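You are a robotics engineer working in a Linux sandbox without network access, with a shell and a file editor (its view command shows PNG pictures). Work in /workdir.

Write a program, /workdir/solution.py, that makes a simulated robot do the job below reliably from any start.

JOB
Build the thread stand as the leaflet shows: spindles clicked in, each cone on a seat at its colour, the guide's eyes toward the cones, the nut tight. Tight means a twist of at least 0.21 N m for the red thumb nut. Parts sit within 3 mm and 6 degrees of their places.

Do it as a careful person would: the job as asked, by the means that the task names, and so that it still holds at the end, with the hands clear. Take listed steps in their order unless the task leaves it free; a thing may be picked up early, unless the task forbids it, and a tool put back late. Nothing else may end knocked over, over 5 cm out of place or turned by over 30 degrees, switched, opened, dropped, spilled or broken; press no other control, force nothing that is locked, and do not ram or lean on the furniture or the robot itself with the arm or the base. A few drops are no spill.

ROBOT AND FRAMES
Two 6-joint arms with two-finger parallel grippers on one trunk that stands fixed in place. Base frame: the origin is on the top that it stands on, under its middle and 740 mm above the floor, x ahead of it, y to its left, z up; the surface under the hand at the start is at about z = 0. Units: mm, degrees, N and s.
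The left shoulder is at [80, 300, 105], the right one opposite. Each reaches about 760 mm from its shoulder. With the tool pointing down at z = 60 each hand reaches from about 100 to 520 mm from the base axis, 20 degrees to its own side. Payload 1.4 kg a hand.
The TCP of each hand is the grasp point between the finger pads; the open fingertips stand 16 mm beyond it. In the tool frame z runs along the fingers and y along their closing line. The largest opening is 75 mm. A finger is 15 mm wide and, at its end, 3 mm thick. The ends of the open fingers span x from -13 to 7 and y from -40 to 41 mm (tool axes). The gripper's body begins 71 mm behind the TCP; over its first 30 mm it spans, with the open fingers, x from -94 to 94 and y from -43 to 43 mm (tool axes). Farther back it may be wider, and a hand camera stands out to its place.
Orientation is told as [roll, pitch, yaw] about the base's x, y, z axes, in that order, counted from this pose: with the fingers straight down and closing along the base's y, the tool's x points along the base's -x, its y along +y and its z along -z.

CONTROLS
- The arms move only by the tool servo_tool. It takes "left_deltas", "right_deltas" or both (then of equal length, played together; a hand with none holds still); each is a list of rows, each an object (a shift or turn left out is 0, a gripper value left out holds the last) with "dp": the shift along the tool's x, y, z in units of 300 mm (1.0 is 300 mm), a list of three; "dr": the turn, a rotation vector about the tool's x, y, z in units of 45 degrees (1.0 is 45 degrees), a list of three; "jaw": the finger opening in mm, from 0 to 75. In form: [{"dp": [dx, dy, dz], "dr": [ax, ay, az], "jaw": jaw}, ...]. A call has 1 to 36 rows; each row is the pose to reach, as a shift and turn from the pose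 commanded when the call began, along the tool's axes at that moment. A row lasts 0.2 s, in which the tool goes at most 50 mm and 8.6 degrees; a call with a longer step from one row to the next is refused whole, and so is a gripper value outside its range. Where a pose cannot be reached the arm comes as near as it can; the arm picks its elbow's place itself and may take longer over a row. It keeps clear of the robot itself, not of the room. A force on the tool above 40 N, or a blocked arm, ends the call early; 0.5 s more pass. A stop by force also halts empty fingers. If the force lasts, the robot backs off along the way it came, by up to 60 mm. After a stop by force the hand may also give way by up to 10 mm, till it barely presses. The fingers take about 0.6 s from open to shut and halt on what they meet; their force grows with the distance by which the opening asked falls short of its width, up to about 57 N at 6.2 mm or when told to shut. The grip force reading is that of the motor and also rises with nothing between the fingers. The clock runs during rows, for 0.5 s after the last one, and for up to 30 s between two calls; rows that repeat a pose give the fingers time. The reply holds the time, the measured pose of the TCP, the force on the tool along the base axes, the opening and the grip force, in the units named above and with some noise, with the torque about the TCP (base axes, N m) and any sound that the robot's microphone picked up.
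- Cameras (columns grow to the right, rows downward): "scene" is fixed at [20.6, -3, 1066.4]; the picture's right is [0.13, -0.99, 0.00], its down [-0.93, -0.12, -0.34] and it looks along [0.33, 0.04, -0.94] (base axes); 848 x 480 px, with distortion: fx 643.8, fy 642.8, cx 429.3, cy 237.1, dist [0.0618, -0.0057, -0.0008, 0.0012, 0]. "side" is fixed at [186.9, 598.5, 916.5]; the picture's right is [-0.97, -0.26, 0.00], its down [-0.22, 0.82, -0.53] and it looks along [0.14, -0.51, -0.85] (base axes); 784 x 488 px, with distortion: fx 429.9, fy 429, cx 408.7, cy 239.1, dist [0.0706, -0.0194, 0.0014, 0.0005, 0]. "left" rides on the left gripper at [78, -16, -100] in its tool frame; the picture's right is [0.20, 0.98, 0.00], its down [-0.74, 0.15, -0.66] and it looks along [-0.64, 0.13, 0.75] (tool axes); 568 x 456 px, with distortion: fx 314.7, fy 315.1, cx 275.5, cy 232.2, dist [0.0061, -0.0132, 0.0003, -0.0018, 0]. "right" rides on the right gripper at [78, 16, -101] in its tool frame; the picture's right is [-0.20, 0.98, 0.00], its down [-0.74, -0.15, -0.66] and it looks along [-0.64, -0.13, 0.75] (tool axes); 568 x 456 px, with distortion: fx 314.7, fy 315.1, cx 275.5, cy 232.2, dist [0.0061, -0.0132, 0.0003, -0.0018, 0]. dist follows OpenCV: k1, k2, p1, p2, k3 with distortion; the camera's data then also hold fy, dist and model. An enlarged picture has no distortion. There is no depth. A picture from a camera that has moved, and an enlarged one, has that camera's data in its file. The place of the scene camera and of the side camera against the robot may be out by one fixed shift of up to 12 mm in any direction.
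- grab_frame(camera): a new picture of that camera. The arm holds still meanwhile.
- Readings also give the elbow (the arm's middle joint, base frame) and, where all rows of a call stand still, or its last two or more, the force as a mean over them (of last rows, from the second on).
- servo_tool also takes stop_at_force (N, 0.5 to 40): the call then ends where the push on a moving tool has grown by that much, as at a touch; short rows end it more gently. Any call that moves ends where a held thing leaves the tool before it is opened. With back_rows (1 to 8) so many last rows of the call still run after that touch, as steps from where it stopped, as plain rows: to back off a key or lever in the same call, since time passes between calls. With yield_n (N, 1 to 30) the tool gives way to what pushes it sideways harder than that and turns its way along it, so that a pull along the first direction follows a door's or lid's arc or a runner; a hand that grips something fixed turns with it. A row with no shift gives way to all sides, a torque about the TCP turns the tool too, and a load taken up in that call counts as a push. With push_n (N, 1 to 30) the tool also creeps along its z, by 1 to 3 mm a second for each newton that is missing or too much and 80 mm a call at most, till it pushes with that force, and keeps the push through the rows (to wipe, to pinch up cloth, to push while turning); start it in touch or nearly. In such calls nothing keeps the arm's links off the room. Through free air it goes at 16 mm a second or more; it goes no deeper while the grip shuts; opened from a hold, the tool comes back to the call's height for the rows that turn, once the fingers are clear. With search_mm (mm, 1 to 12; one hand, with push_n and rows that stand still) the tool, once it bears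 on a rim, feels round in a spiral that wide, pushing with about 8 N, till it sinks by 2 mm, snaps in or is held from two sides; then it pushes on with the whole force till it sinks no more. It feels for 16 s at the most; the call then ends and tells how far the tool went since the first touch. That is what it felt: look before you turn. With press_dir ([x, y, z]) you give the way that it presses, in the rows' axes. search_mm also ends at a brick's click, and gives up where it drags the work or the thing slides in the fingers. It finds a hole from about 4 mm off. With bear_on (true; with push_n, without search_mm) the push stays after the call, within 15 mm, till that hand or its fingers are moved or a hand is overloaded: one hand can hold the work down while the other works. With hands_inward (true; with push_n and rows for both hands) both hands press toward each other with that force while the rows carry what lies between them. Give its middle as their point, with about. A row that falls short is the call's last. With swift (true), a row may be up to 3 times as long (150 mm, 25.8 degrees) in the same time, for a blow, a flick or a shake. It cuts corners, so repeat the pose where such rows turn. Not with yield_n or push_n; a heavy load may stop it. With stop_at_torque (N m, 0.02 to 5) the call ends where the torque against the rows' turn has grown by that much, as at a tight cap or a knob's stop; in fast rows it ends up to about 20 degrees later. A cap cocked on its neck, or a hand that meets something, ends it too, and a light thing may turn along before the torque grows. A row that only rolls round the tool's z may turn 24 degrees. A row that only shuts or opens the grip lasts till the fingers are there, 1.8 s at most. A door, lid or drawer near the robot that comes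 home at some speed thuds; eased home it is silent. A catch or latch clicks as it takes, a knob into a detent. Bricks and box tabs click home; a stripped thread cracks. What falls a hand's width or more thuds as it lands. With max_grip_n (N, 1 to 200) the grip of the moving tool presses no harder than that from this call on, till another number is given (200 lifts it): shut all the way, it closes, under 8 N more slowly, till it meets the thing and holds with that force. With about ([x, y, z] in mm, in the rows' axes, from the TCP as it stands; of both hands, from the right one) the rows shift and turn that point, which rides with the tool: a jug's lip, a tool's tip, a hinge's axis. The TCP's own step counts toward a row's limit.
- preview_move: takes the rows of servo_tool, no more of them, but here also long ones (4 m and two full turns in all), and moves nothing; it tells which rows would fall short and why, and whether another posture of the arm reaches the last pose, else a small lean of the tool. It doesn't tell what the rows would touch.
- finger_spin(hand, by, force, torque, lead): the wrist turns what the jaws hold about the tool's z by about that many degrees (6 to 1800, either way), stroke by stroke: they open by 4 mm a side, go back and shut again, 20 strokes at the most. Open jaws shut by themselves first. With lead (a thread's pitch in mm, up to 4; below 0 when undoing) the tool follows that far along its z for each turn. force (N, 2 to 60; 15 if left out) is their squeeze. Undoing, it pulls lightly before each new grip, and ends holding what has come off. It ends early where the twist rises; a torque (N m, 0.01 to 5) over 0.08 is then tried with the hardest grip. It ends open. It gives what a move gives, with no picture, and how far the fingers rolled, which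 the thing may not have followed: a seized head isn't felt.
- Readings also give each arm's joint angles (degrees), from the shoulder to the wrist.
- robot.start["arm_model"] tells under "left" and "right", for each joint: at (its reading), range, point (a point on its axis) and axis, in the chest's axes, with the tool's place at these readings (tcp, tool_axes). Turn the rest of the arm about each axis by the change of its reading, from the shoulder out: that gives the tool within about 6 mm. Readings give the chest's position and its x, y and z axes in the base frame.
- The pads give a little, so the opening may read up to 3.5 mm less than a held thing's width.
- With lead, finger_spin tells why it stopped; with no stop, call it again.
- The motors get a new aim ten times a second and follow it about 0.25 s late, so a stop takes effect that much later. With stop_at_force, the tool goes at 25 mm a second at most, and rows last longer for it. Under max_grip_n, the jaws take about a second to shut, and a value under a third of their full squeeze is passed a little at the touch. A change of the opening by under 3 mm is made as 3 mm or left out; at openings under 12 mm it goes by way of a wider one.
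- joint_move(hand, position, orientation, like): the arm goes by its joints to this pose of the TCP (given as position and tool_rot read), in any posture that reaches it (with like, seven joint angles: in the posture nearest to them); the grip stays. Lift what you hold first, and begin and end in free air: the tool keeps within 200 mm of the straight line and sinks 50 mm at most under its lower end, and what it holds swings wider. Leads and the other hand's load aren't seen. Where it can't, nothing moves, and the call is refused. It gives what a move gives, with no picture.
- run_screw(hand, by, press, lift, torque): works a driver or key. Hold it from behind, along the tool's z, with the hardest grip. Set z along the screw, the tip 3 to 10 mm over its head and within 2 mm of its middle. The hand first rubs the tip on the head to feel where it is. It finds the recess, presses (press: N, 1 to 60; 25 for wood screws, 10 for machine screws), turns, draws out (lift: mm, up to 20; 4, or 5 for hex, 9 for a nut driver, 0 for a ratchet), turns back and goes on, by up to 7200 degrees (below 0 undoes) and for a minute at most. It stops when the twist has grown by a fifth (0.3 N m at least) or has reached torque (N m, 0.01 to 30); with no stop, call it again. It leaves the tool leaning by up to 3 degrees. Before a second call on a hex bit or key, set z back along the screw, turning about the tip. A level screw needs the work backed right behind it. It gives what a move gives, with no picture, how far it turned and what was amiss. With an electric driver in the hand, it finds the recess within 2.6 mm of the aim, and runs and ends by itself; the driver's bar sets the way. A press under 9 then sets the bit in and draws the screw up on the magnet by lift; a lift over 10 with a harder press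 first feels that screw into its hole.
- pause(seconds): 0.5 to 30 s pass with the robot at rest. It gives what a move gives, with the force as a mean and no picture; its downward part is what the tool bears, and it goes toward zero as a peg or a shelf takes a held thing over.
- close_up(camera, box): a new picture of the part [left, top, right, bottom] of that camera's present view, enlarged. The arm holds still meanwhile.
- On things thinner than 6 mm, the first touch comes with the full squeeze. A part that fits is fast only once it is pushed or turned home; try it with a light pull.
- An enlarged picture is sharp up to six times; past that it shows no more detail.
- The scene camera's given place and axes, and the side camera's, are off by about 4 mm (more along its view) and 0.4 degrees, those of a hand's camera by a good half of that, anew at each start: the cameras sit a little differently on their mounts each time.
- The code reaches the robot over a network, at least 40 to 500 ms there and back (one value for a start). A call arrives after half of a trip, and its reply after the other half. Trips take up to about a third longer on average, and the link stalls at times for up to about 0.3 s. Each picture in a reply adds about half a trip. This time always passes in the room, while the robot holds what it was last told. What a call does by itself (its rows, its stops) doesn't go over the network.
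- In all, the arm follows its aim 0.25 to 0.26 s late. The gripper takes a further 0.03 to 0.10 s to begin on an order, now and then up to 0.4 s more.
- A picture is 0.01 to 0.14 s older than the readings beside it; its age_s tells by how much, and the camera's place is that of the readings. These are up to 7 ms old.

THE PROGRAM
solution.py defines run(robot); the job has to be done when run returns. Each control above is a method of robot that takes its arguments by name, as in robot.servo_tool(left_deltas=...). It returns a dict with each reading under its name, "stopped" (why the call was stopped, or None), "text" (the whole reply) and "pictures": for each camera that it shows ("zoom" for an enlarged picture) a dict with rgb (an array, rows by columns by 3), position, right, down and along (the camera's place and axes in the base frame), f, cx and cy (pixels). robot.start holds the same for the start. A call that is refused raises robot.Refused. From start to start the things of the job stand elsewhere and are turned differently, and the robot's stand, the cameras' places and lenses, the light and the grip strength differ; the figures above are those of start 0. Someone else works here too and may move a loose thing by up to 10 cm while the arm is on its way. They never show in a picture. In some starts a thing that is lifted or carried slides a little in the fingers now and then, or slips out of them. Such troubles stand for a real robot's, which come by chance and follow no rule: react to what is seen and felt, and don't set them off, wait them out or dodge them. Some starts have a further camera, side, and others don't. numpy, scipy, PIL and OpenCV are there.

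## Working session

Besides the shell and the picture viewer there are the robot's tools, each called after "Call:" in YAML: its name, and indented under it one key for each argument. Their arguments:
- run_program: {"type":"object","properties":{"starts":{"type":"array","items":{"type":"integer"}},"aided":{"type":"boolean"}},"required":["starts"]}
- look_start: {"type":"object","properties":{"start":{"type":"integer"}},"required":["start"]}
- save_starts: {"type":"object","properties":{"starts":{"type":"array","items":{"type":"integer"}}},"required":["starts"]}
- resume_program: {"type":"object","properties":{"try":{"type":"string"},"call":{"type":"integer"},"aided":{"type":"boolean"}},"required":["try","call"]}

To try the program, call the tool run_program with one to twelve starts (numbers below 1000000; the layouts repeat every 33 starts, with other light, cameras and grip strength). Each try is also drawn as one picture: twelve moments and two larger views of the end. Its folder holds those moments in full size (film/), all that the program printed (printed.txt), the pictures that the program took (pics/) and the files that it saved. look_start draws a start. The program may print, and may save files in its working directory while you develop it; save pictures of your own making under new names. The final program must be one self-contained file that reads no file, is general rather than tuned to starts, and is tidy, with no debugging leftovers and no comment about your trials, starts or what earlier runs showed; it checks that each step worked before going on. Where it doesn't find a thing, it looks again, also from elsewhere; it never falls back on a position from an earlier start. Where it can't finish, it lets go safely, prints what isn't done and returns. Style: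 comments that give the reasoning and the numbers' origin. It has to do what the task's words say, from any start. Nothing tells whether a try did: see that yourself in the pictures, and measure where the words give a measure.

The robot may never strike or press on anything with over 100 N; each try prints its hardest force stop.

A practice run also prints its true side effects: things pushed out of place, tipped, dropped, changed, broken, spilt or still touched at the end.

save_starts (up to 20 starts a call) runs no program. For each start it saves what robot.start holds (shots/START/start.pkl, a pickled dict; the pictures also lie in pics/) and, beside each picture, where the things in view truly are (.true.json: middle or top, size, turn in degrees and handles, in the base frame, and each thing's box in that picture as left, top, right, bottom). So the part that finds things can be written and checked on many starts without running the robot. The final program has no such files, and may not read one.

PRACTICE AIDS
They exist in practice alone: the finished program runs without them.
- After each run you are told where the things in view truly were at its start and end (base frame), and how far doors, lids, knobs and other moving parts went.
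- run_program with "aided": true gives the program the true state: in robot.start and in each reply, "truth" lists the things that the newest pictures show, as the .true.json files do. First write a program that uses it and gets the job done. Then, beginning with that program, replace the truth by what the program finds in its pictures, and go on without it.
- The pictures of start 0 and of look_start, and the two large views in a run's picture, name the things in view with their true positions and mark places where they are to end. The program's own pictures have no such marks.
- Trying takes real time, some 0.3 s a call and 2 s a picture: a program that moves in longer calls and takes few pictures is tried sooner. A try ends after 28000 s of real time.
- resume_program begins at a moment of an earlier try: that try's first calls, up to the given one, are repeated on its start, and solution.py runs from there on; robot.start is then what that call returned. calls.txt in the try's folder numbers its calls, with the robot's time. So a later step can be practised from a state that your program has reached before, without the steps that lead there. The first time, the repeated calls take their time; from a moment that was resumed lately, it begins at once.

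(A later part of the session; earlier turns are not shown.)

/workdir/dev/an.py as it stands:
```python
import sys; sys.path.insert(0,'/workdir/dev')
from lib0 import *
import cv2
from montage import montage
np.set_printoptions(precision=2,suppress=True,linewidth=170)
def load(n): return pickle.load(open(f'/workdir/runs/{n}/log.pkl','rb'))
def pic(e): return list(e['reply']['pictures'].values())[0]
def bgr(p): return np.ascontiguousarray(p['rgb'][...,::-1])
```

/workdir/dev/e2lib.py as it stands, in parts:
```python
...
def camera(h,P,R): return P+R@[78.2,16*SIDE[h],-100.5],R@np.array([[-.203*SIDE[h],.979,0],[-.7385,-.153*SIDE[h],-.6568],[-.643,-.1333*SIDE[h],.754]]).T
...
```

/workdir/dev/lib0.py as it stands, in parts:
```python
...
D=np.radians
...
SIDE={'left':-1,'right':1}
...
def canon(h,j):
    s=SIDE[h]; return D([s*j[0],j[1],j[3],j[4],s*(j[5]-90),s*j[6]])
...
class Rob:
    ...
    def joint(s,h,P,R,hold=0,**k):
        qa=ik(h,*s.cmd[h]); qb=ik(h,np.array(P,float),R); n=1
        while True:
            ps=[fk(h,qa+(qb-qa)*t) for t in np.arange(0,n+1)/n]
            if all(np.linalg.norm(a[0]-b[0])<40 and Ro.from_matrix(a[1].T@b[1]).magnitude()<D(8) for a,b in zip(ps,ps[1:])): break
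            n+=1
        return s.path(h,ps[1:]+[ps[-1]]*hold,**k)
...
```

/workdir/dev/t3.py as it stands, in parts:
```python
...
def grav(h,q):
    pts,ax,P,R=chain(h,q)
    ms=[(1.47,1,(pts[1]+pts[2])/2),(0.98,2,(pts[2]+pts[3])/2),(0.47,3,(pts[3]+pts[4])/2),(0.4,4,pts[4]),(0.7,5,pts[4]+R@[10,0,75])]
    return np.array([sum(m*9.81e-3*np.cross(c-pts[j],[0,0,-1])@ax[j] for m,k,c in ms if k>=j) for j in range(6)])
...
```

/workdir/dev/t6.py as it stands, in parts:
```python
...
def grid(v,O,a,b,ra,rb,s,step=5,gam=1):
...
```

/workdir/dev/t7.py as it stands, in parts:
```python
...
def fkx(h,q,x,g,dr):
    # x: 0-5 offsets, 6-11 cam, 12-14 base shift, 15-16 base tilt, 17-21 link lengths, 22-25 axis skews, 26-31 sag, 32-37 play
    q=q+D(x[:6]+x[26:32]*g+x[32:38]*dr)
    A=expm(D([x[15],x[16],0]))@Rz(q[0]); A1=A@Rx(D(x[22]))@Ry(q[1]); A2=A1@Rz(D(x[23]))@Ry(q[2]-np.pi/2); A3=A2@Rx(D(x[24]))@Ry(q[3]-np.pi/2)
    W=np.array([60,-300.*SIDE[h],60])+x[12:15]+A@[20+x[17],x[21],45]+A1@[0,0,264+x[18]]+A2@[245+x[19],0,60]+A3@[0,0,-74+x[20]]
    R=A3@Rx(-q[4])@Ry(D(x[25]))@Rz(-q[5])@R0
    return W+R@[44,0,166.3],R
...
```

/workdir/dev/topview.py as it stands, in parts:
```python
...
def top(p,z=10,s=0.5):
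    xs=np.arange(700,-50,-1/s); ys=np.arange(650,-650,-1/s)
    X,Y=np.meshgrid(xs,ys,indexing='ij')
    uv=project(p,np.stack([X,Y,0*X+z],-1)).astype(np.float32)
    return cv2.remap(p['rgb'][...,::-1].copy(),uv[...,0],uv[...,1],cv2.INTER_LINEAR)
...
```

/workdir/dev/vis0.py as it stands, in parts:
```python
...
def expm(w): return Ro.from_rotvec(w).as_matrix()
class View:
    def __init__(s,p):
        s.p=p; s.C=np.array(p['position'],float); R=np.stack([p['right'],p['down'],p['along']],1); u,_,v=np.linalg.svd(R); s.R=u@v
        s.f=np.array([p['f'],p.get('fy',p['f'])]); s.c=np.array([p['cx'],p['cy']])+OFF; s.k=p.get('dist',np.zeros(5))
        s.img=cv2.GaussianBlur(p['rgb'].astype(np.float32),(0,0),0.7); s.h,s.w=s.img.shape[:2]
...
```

```bash
mkdir -p /workdir/src; cd /workdir/src; cat > 10_geometry.py <<'E'
import itertools

import cv2
import numpy as np
from scipy.optimize import least_squares
from scipy.spatial import ConvexHull
from scipy.spatial.transform import Rotation

# ----------------------------------------------------------------------------------------------
# Geometry. Poses are 4 x 4 matrices, lengths are mm, and angles are radians unless told.
# ----------------------------------------------------------------------------------------------
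DEG = np.pi / 180
UP = np.array([0.0, 0.0, 1.0])


class Trouble(Exception):
    """A step did not work; the caller may look again and retry."""


def unit(v):
    v = np.asarray(v, float)
    return v / np.maximum(np.linalg.norm(v, axis=-1, keepdims=True), 1e-12)


def shift(x, y=None, z=None):
    T = np.eye(4)
    T[:3, 3] = x if y is None else (x, y, z)
    return T


def turn(axis, angle):
    """Turn about axis 0, 1 or 2; an array of angles gives an array of poses."""
    angle = np.asarray(angle, float)
    T = np.zeros(angle.shape + (4, 4))
    i, j = (axis + 1) % 3, (axis + 2) % 3
    T[..., axis, axis] = T[..., 3, 3] = 1
    T[..., i, i] = T[..., j, j] = np.cos(angle)
    T[..., j, i] = np.sin(angle)
    T[..., i, j] = -np.sin(angle)
    return T


def pose(rotvec, place=(0, 0, 0)):
    T = shift(place)
    T[:3, :3] = Rotation.from_rotvec(rotvec).as_matrix()
    return T


def level(x, y, z=0.0, yaw=0.0):
    return shift(x, y, z) @ turn(2, yaw)


def inv(T):
    return np.linalg.inv(T)


def apply(T, points):
    return np.asarray(points, float) @ T[:3, :3].T + T[:3, 3]


def nudged(T, twist):
    """T turned about its own origin by twist[:3] and shifted by twist[3:], in world axes."""
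    return pose(twist[:3], T[:3, 3] + twist[3:]) @ shift(-T[:3, 3]) @ T


def twist_between(A, B):
    """The twist for which nudged(A, twist) is B."""
    R = B[..., :3, :3] @ np.swapaxes(A[..., :3, :3], -1, -2)
    return np.concatenate([Rotation.from_matrix(R).as_rotvec(), B[..., :3, 3] - A[..., :3, 3]], -1)


def yaw_of(T):
    return np.arctan2(T[1, 0], T[0, 0])


def lean_of(T):
    return np.arccos(np.clip(T[2, 2], -1, 1))


def wrap(angle):
    return (angle + np.pi) % (2 * np.pi) - np.pi


def swing(a, b):
    """The least turn, as a rotation vector, that brings direction a onto direction b."""
    axis = np.cross(unit(a), unit(b))
    return unit(axis) * np.arctan2(np.linalg.norm(axis), unit(a) @ unit(b))


def spread(T, turns, shifts):
    """Covariance of a pose, from its deviations about (degrees) and along (mm) the axes of T."""
    R = np.kron(np.eye(2), T[:3, :3])
    return R @ np.diag(np.r_[np.multiply(turns, DEG), shifts] ** 2) @ R.T


class Solid:
    """A convex solid: it hides edges from a camera and keeps the hands away."""

    def __init__(self, corners):
        hull = ConvexHull(corners)
        self.corners = hull.points[hull.vertices]
        self.facets = hull.points[hull.simplices]
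        self.planes = np.unique(hull.equations.round(4), axis=0)
        self.middle = (self.corners.min(0) + self.corners.max(0)) / 2
        self.radius = np.linalg.norm(self.corners - self.middle, axis=1).max()

    def gap(self, points):
        return (points @ self.planes[:, :3].T + self.planes[:, 3]).max(-1)

    def hides(self, points, eye, grow):
        """Which points have the solid, grown by some mm, between them and the eye."""
        start = points @ self.planes[:, :3].T + self.planes[:, 3] - grow
        rate = (eye - points) @ self.planes[:, :3].T
        cross = -start / np.where(np.abs(rate) < 1e-9, 1e-9, rate)
        enter = np.where(rate < -1e-9, cross, 0).max(1)
        leave = np.where(rate >= -1e-9, cross, 1).min(1)
        return np.maximum(enter, 0) < np.minimum(leave, 1)

    def skin(self, step):
        """Points all over the surface, about one step apart."""
        points = [self.corners]
        for facet in self.facets:
            n = int(2 * np.linalg.norm(facet - np.roll(facet, 1, 0), axis=1).max() / step) + 1
            shares = [(i, j, n - i - j) for i in range(n + 1) for j in range(n + 1 - i)]
            points.append(np.array(shares) / n @ facet)
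        points = np.vstack(points)
        return points[np.unique(np.round(points / step), axis=0, return_index=True)[1]]


def box(xs, ys, zs):
    return Solid(list(itertools.product(xs, ys, zs)))


def drum(*rings):
    """A convex solid round the z axis, from (radius, z) rings."""
    angles = np.arange(20) * np.pi / 10
    return Solid([(r * np.cos(a), r * np.sin(a), z) for r, z in rings for a in angles])
E
cat > 20_shapes.py <<'E'


# ----------------------------------------------------------------------------------------------
# Shapes. An edge sample is a row of 12: point, tangent, outward direction, and the colour that
# the inner side has more of (zero where that depends on the background).
# ----------------------------------------------------------------------------------------------
ANY = (0, 0, 0)
BRIGHT = (1 / 3, 1 / 3, 1 / 3)
DARK = (-1 / 3, -1 / 3, -1 / 3)
RED = (0.6, -0.6, 0)


def line(a, b, outward, colour=ANY, step=3.0):
    a, b = np.array(a, float), np.array(b, float)
    n = max(3, int(np.linalg.norm(b - a) / step))
    points = a + (b - a) * ((np.arange(n) + 1) / (n + 1))[:, None]
    return np.hstack([points, np.tile(np.r_[unit(b - a), outward, colour], (n, 1))])


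def ring(radius, z, colour=ANY, middle=(0, 0)):
    n = int(16 + 1.5 * radius)
    a = (np.arange(n) + 0.5) * 2 * np.pi / n
    out = np.c_[np.cos(a), np.sin(a), np.zeros(n)]
    return np.c_[out * radius + (*middle, z), np.cross(UP, out), out, np.tile(colour, (n, 1))]


def rectangle(hx, hy, z, colour=ANY, middle=(0, 0), step=3.0):
    corners = np.array([(-hx, -hy, 0), (hx, -hy, 0), (hx, hy, 0), (-hx, hy, 0)]) + (*middle, z)
    sides = [(0, -1, 0), (1, 0, 0), (0, 1, 0), (-1, 0, 0)]
    return np.vstack([line(corners[i], corners[(i + 1) % 4], sides[i], colour, step)
                      for i in range(4)])


def uprights(hx, hy, z0, z1, middle=(0, 0), step=3.0):
    return np.vstack([line((middle[0] + i * hx, middle[1] + j * hy, z0),
                           (middle[0] + i * hx, middle[1] + j * hy, z1), (i, j, 0), ANY, step)
                      for i in (-1, 1) for j in (-1, 1)])


class Shape:
    """Solids, creases, and flanks: cones round z, whose outline depends on where the eye is."""

    def __init__(self, solids, creases=(), flanks=()):
        self.solids = solids
        self.creases = np.vstack([np.zeros((0, 12)), *creases])
        self.flanks = flanks
        self.corners = np.vstack([solid.corners for solid in solids])

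    def edges(self, eye):
        rows = [self.creases]
        for r0, z0, r1, z1, colour in self.flanks:
            grazing = (r0 + (r1 - r0) * (eye[2] - z0) / (z1 - z0)) / max(np.hypot(*eye[:2]), 1e-6)
            if abs(grazing) < 0.9:
                for side in (-1, 1):
                    a = np.arctan2(eye[1], eye[0]) + side * np.arccos(grazing)
                    out = np.array([np.cos(a), np.sin(a), 0])
                    rows.append(line(out * r0 + UP * z0, out * r1 + UP * z1, out, colour,
                                     min(3.0, abs(z1 - z0) / 8)))
        rows = np.vstack(rows)
        return rows[~self.hides(rows[:, :3], eye, -0.15)]

    def hides(self, points, eye, grow):
        hidden = np.zeros(len(points), bool)
        for solid in self.solids:
            hidden |= solid.hides(points, eye, grow)
        return hidden


class Thing:
    """A shape at a pose. With a covariance, a fit may move it."""

    def __init__(self, name, shape, T, cov=None):
        self.name, self.shape, self.T, self.cov = name, shape, T, cov

    def at(self, T, cov=None):
        return Thing(self.name, self.shape, T, cov)


# The parts' sizes were measured in enlarged pictures. Each frame has its origin in the middle of
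# the part's underside and z up as the part stands in the finished stand.
PLATE_TOP = 18.0
HOLES = [(72.0 * k, -22.0) for k in range(-2, 3)]
SOCKET, SOCKET_TOP = (0.0, 40.0), 40.0


def base_shape():
    z = PLATE_TOP
    creases = [line((-182, 60, z), (182, 60, z), (0, 1, 0), BRIGHT, 6),
               line((-182, -60, z), (-182, 60, z), (-1, 0, 0), BRIGHT, 6),
               line((182, -60, z), (182, 60, z), (1, 0, 0), BRIGHT, 6),
               rectangle(7.5, 7.5, SOCKET_TOP, DARK, SOCKET),
               rectangle(16, 16, SOCKET_TOP, ANY, SOCKET, 5)]
    for x, y in HOLES:
        creases += [ring(5.2, z, DARK, (x, y)),
                    line((x - 16, -52, z), (x + 16, -52, z), (0, 1, 0), DARK, 4),
                    line((x - 16, -59, z), (x - 16, -52, z), (-1, 0, 0), DARK),
                    line((x + 16, -59, z), (x + 16, -52, z), (1, 0, 0), DARK)]
    creases += [line((x - 20, -60, z), (x + 20, -60, z), (0, -1, 0), BRIGHT, 6)
                for x in (-108, -36, 36, 108)]
    return Shape([box((-182, 182), (-60, 60), (0, z)), box((-16, 16), (24, 56), (z, SOCKET_TOP))],
                 creases)


BASE = base_shape()
E
cat > 30_vision.py <<'E'


# ----------------------------------------------------------------------------------------------
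# Vision: shapes are laid over the pictures and moved till their edges meet the pictures' edges.
# ----------------------------------------------------------------------------------------------
def camera_pose(picture):
    axes = np.stack([picture["right"], picture["down"], picture["along"]], 1)
    return pose(Rotation.from_matrix(axes).as_rotvec(), picture["position"])


class Lens:
    def __init__(self, picture):
        self.focal = np.array([picture["f"], picture.get("fy", picture["f"])])
        # cx and cy count from the picture's corner, array indices from the first pixel's middle.
        self.centre = np.array([picture["cx"], picture["cy"]]) - 0.5
        self.dist = picture.get("dist", np.zeros(5))
        self.size = np.array(picture["rgb"].shape[1::-1])

    def project(self, local):
        depth = np.maximum(local[..., 2], 1e-3)
        x, y = np.clip(local[..., 0] / depth, -3, 3), np.clip(local[..., 1] / depth, -3, 3)
        k1, k2, p1, p2 = self.dist[:4]
        r2 = np.minimum(x * x + y * y, 2.5)
        gain = 1 + k1 * r2 + k2 * r2 * r2
        return np.stack([x * gain + 2 * p1 * x * y + p2 * (r2 + 2 * x * x),
                         y * gain + p1 * (r2 + 2 * y * y) + 2 * p2 * x * y], -1) * self.focal + self.centre

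    def holds(self, pixels, border=3):
        return ((pixels > border) & (pixels < self.size - 1 - border)).all(-1)


class View:
    """A picture, its camera (a Thing without shape), and the things that may block the sight."""

    def __init__(self, picture, camera, blockers=()):
        self.lens, self.camera, self.blockers = Lens(picture), camera, list(blockers)
        self.image = cv2.GaussianBlur(picture["rgb"].astype(np.float32), (0, 0), 0.7)
        self.maps = {}

    def project(self, points):
        T = self.camera.T
        return self.lens.project((points - T[:3, 3]) @ T[:3, :3])

    def scale(self, point):
        """Pixels to the mm at this point."""
        T = self.camera.T
        return self.lens.focal[0] / max((point - T[:3, 3]) @ T[:3, 2], 30)

    def sample(self, pixels, image=None):
        pixels = pixels.astype(np.float32)
        return cv2.remap(self.image if image is None else image, pixels[..., 0], pixels[..., 1],
                         cv2.INTER_LINEAR, borderMode=cv2.BORDER_REPLICATE)

    def sees(self, points, others=()):
        return self.lens.holds(self.project(points)) & ~hidden(
            points, self.camera.T[:3, 3], [*self.blockers, *others])

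    def outline(self, thing, others=(), whole=False):
        """The thing's visible edge samples: points, pixels, outward normals and inner colours."""
        rows = thing.shape.edges(apply(inv(thing.T), self.camera.T[:3, 3]))
        if not whole:
            rows = rows[self.sees(apply(thing.T, rows[:, :3]), [o for o in others if o is not thing])]
        points = apply(thing.T, rows[:, :3])
        pixels = self.project(points)
        along, outward = (self.project(apply(thing.T, rows[:, :3] + 0.2 * rows[:, k:k + 3])) - pixels
                          for k in (3, 6))
        normals = unit(along)[:, ::-1] * (-1, 1)
        normals *= np.where((normals * outward).sum(1) < 0, -1, 1)[:, None]
        return points, pixels, normals, rows[:, 9:]

    def find_edges(self, pixels, normals, colours, reach):
        """For each sample, how many pixels outward its edge lies; NaN where there is none."""
        steps = np.arange(-reach - 1, reach + 1.01, 0.5)
        rays = pixels[:, None] + normals[:, None] * steps[:, None]
        sideways = (normals[:, ::-1] * (-1, 1))[:, None]
        profile = sum(self.sample(rays + sideways * k) for k in (-1.5, 0, 1.5)) / 3
        fall = profile[:, :-2] - profile[:, 2:]
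        strength = np.where(colours.any(1)[:, None], np.einsum("nsc,nc->ns", fall, colours),
                            np.linalg.norm(fall, axis=2) / 3 ** 0.5)
        before, here, after = strength[:, :-2], strength[:, 1:-1], strength[:, 2:]
        steps = steps[2:-2]
        # 2.5 grey levels to the pixel stand clear of the cameras' grain.
        merit = ((here >= after) & (here > before) & (here > 2.5)) * np.sqrt(np.abs(here))
        merit = merit * np.exp(-(steps / reach) ** 2)
        pick = np.arange(len(pixels)), merit.argmax(1)
        bend = np.minimum(before[pick] - 2 * here[pick] + after[pick], -1e-6)
        offset = steps[pick[1]] + 0.25 * (before[pick] - after[pick]) / bend
        return np.where(merit[pick] > 0, offset, np.nan)

    def edge_maps(self, slack):
        """For eight directions: is there such an edge within slack pixels (0 to 1)?"""
        if slack not in self.maps:
            smooth = cv2.GaussianBlur(self.image, (0, 0), 1.0)
            gx, gy = (cv2.Sobel(smooth, cv2.CV_32F, i, 1 - i) / 8 for i in (1, 0))
            total = np.sqrt((gx * gx + gy * gy).mean(2)) + 1e-6
            disc = cv2.getStructuringElement(cv2.MORPH_ELLIPSE, (2 * slack + 1,) * 2)
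            maps = []
            for a in np.arange(8) * np.pi / 8:
                across = np.sqrt(((gx * float(np.cos(a)) + gy * float(np.sin(a))) ** 2).mean(2))
                found = (across / total) ** 8 * across ** 2 / (across ** 2 + 2.5 ** 2)
                maps.append(cv2.GaussianBlur(cv2.dilate(found, disc), (0, 0), 0.5 + slack / 2))
            self.maps[slack] = np.array(maps)
        return self.maps[slack]


def hidden(points, eye, things):
    """Which points lie behind one of the things, with 1.5 mm to spare round their outlines."""
    result = np.zeros(len(points), bool)
    # The rays start a little off the points, so that a thing does not hide what stands on it.
    points = points + unit(eye - points) * 6
    for thing in things:
        back = inv(thing.T)
        result |= thing.shape.hides(apply(back, points), apply(back, eye), 1.5)
    return result


def sweep(views, thing, turns, reach, step, others=(), axes=np.eye(3)[:2]):
    """Moves a thing to the best of many poses: each of the turns (poses in the thing's frame),
    shifted by up to reach along the axes. Returns the share of its outline that found edges."""
    ticks = np.arange(-(reach // step), reach // step + 1) * step
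    shifts = np.array(list(itertools.product(ticks, repeat=len(axes)))) @ np.asarray(axes)
    best = (-1.0, thing.T)
    for T in [thing.T @ change for change in turns]:
        total, count = np.zeros(len(shifts)), 0
        for view in views:
            points, _, normals, _ = view.outline(thing.at(T), [o for o in others if o is not thing])
            keep = slice(None, None, len(points) // 120 + 1)
            points, normals = points[keep], normals[keep]
            if len(points) < 10:
                continue
            maps = view.edge_maps(int(np.ceil(0.5 * step * view.scale(points.mean(0)))))
            bins = np.round(np.arctan2(normals[:, 1], normals[:, 0]) / np.pi * 8).astype(int) % 8
            pixels = view.project(points + shifts[:, None])
            u, v = np.moveaxis(np.clip(pixels + 0.5, 0, view.lens.size - 1).astype(int), -1, 0)
            total += np.where(view.lens.holds(pixels), maps[bins, v, u], 0.25).sum(1)
            count += len(points)
        if count and total.max() / count > best[0]:
            best = (total.max() / count, shift(shifts[total.argmax()]) @ T)
    thing.T = best[1]
    return best[0]


def fit(views, things, reach=2.5, others=(), priors=None):
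    """Moves the things and cameras that have a covariance till the edges agree.

    reach is how far off (mm) they may be at first. priors gives the poses that the covariances
    refer to, where these differ from the present ones. Each thing gets its support (the share of
    its visible samples that lie on an edge) and seen (their number); all get a posterior."""
    free = [t for t in dict.fromkeys([*things, *(v.camera for v in views)]) if t.cov is not None]
    slot = {t: slice(6 * i, 6 * i + 6) for i, t in enumerate(free)}
    prior = {t: (priors or {}).get(t, t.T) for t in free}
    size = 6 * len(free) + len(views)
    bloom = np.zeros(len(views))  # a camera's blur widens bright things by a part of a pixel
    for share in (1, 0.7, 0.45, 0.3, 0.15, 0):
        matches = []
        for k, view in enumerate(views):
            for thing in things:
                points, pixels, normals, colours = view.outline(thing, [*things, *others])
                if len(points):
                    scale = view.scale(points.mean(0))
                    span = max(share * reach * scale, 1.5 + 0.15 * scale)
                    offsets = view.find_edges(pixels, normals, colours, span)
                    matches.append((k, thing, apply(inv(thing.T), points), normals,
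                                    (pixels * normals).sum(1) + offsets, colours.sum(1), span, scale))
        for _ in range(3):
            H, g = np.zeros((size, size)), np.zeros(size)
            H[6 * len(free):, 6 * len(free):] = np.eye(len(views)) / 0.3 ** 2
            g[6 * len(free):] = bloom / 0.3 ** 2
            for t in free:
                H[slot[t], slot[t]] = inv(t.cov)
                g[slot[t]] = inv(t.cov) @ twist_between(prior[t], t.T)
            tally = {thing: np.zeros(2) for thing in things}
            for k, thing, local, normals, goal, polarity, span, scale in matches:
                view, points = views[k], apply(thing.T, local)
                miss = (view.project(points) * normals).sum(1) + bloom[k] * polarity - goal
                miss, found = np.nan_to_num(miss), np.isfinite(miss)
                tally[thing] += (found & (np.abs(miss) < 0.8 + 0.15 * scale)).sum(), len(miss)
                eye, axes = view.camera.T[:3, 3], view.camera.T[:3, :3]
                seen = (points - eye) @ axes
                pull = np.c_[normals, -(normals * seen[:, :2]).sum(1) / seen[:, 2]] @ axes.T
                pull *= view.lens.focal[0] / seen[:, 2:]
                J = np.zeros((len(points), size))
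                J[:, 6 * len(free) + k] = polarity
                for t, sign in ((thing, 1), (view.camera, -1)):
                    if t in slot:
                        J[:, slot[t]] = sign * np.c_[np.cross(points - t.T[:3, 3], pull), pull]
                # Neighbouring samples err alike, so each counts for less than its 0.2 px scatter.
                weight = found / (1 + (miss / (0.3 * span)) ** 2) ** 2 / (0.6 + 0.15 * scale) ** 2
                H += J.T @ (J * weight[:, None])
                g += J.T @ (miss * weight)
            step = -np.linalg.solve(H, g)
            for t in free:
                t.T = nudged(t.T, step[slot[t]])
            bloom += step[6 * len(free):]
    for thing in things:
        thing.seen = int(tally[thing][0])
        thing.support = tally[thing][0] / max(tally[thing][1], 1)
    for t in free:
        t.posterior = inv(H)[slot[t], slot[t]]
E
cat > 40_arm.py <<'E'


# ----------------------------------------------------------------------------------------------
# The arms. Joint angles are kept as six radians, signed alike for both arms. The link lengths
# and joint ranges are those of robot.start["arm_model"], turned back to the zero pose.
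# ----------------------------------------------------------------------------------------------
TOOL_DOWN = np.diag([-1.0, 1.0, -1.0, 1.0])
LOW = np.array([-148, -88, 2, -88, -88, -118]) * DEG
HIGH = np.array([148, 118, 175, 88, 88, 118]) * DEG
UPPER_ARM, FOREARM, WRIST, REACH = 264.0, (245.0, 0.0, 60.0), 74.0, (44.0, 0.0, 166.3)
LINK_MASS = (1.5, 1.0, 0.5, 1.1)  # kg, rough: they only scale the sag that is calibrated

# What may differ from the readings, as (usual value, deviation), in mm and degrees: joint zeros,
# the foot's place and tilt, the camera's mount, sag per N m of gravity, and play in the joints.
ERRORS = np.array([(0, 1.5)] * 6 + [(0, 6)] * 3 + [(0, 0.8)] * 2 + [(0, 2.5)] * 3 + [(0, 0.3)] * 3
                  + [(0, 1e-3), (0.06, 0.05), (0.14, 0.07), (0.14, 0.1), (0.27, 0.1), (0, 1e-3)]
                  + [(-0.15, 0.03), (-0.02, 0.02), (0, 0.02), (-0.02, 0.02), (-0.06, 0.03), (-0.02, 0.02)])


def links(foot, q):
    """Frames of the six joints and of the TCP; q may hold many postures."""
    q = np.moveaxis(np.asarray(q), -1, 0)
    frames = [foot @ turn(2, q[0])]
    for offset, axis, angle in (((20, 0, 105), 1, q[1]), ((0, 0, UPPER_ARM), 1, q[2] - np.pi / 2),
                                (FOREARM, 1, q[3] - np.pi / 2), ((0, 0, -WRIST), 0, -q[4]),
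                                ((0, 0, 0), 2, -q[5])):
        frames.append(frames[-1] @ shift(offset) @ turn(axis, angle))
    return frames + [frames[-1] @ TOOL_DOWN @ shift(REACH)]


def jacobian(frames, point):
    """Rows: turn and shift (mm) of a point on the hand for one radian of each joint."""
    axes = np.stack([frames[j][..., :3, k] * sign for j, (k, sign) in
                     enumerate(((2, 1), (1, 1), (1, 1), (1, 1), (0, -1), (2, -1)))], -2)
    levers = np.stack([point - frame[..., :3, 3] for frame in frames[:6]], -2)
    return np.swapaxes(np.concatenate([axes, np.cross(axes, levers)], -1), -1, -2)


def gravity(frames):
    """The joints' torque (N m) from the arm's weight."""
    places = [frame[..., :3, 3] for frame in frames]
    centres = [(places[j] + places[j + 1]) / 2 for j in (1, 2, 3)] + [0.7 * places[5] + 0.3 * places[6]]
    return sum(-9.81e-3 * mass * jacobian(frames, centre)[..., 5, :] * (np.arange(6) <= last)
               for mass, centre, last in zip(LINK_MASS, centres, (1, 2, 3, 5)))


def solve_joints(foot, T):
    """Joint angles for TCP poses, NaN where the arm is too short. The last two axes meet in the
    plane of the first four links, so the solution is closed."""
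    W = inv(foot) @ T @ shift(np.negative(REACH)) @ TOOL_DOWN
    heading = np.arctan2(W[..., 1, 3], W[..., 0, 3])
    W = turn(2, -heading) @ W
    pitch = np.arctan2(W[..., 0, 2], W[..., 2, 2])
    out = W[..., 0, 3] - 20 + WRIST * np.sin(pitch)
    up = W[..., 2, 3] - 105 + WRIST * np.cos(pitch)
    forearm = np.linalg.norm(FOREARM)
    cosine = (out ** 2 + up ** 2 - UPPER_ARM ** 2 - forearm ** 2) / (2 * UPPER_ARM * forearm)
    bend = np.arccos(np.where(np.abs(cosine) <= 1, cosine, np.nan))
    shoulder = np.arctan2(out, up) - np.arctan2(forearm * np.sin(bend), UPPER_ARM + forearm * np.cos(bend))
    elbow = bend + np.arctan2(FOREARM[2], FOREARM[0])
    return np.stack([heading, shoulder, elbow, pitch + np.pi - shoulder - elbow,
                     np.arcsin(np.clip(W[..., 1, 2], -1, 1)), -np.arctan2(W[..., 1, 0], W[..., 1, 1])], -1)


def joint_room(q):
    """Degrees to the nearest joint limit; negative where there is no such posture."""
    return np.nan_to_num(np.minimum(q - LOW, HIGH - q).min(-1) / DEG, nan=-99)


def tool_turn(heading, tilt):
    """The tool pointing down, tipped by tilt toward a heading, with its closing line level."""
    return turn(2, heading) @ turn(1, np.negative(tilt)) @ TOOL_DOWN
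E
cd ../dev; cat > c1.py <<'E'
# gripper geometry with the full calibration of start 0 (dev)
from t7 import *
import t6
from t6 import grid
fits={h:fit('005_start0',h,['off','cam','camr','play','sag','shift','tilt']) for h in SIDE}
L=t6.L
def tp(h,e):
    q=canon(h,e['last'][h+'_joint angles']); return fkx(h,q,fits[h][2],grav(h,q),np.zeros(6))
def tview(e):
    h=e['args']['camera']; v=View(pic(e)); P,R=tp(h,e); x=fits[h][2]; v.C=P+R@(fits[h][4]+x[6:9]); v.R=R@fits[h][5]@expm(D(x[9:12])); return v
t6.tview=tview
for h in SIDE: print(h,fits[h][2][:17])
if __name__=='__main__':
    side=t6.side
    ims=[side(27,(485,-205),(-30,30),(0,115),4),side(35,(485,-415),(-15,15),(160,205),10),side(47,(435,-250),(-35,35),(-20,50),6),side(59,(191,31),(-40,40),(-20,115),3.4)]
    H=max(i.shape[0] for i in ims); top=np.hstack([np.pad(i,((0,H-i.shape[0]),(0,4),(0,0))) for i in ims])
    e=L[81]; v=tview(e); P,R=tp('right',e); print('cam in tool',R.T@(v.C-P))
    g=grid(v,P+R[:,1]*10,R[:,0],R[:,2],(-110,120),(-150,25),2.8,10,.6)
    g2=grid(tview(L[82]),P+R[:,1]*12,R[:,0],R[:,2],(-30,20),(-35,25),8,5,.6)
    e=L[85]; v=tview(e); P,R=tp('right',e); print('cam in tool',R.T@(v.C-P))
    b=grid(v,P,R[:,1],R[:,2],(-100,100),(-150,25),2.8,10,.6)
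    ims=[g,g2,b]; H=max(i.shape[0] for i in ims); bot=np.hstack([np.pad(i,((0,H-i.shape[0]),(0,4),(0,0))) for i in ims])
    W=max(top.shape[1],bot.shape[1]); cv2.imwrite('m1.png',np.vstack([np.pad(i,((0,4),(0,W-i.shape[1]),(0,0))) for i in(top,bot)]))
E
python3 c1.py
```

```text
left [-0.36 -0.24 -0.67  0.37 -0.26 -0.58  0.77 -1.94 -2.72  0.09 -0.06  0.01  1.01  1.39 -4.21  0.09 -0.28]
right [-0.09  0.35 -1.21 -1.66  0.39  0.87 -1.96  0.1  -1.13 -0.15 -0.17 -0.13 -9.14  0.84 -2.2  -0.11 -0.75]
cam in tool [ -31.45  262.59 -100.32]
cam in tool [-281.58   27.1   -46.59]
```

View /workdir/dev/m1.png

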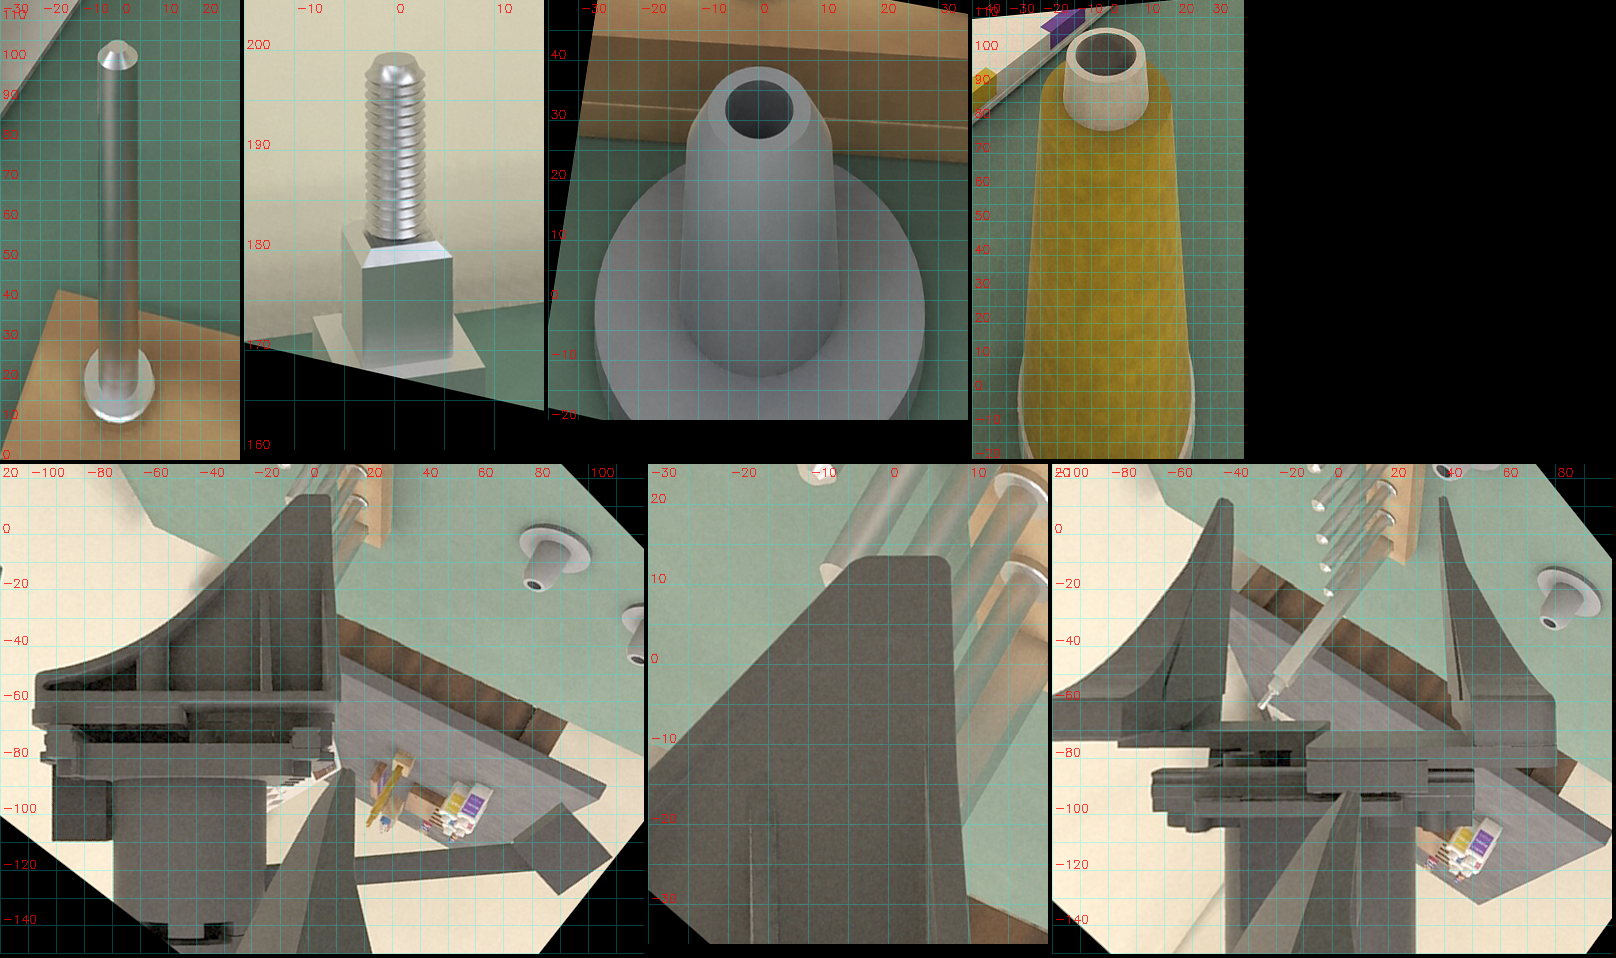

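```bash
cd /workdir; ls; ls dev src runs; wc -l src/*
```

```text
dev
pics
runs
shots
solution.py
src
start0
dev:
an.py
c1.py
cal.pkl
e1.py
e2.py
e2lib.py
lib0.py
m1.png
m2.png
montage.py
t1.py
t2.py
t3.py
t4.py
t5.py
t6.py
t7.py
topview.py
vis0.py

runs:
003_start11
004_start11
005_start0
005_start20
005_start33
006_start0
007_start0

src:
10_geometry.py
20_shapes.py
30_vision.py
40_arm.py
  137 src/10_geometry.py
  104 src/20_shapes.py
  199 src/30_vision.py
   72 src/40_arm.py
  512 total
```

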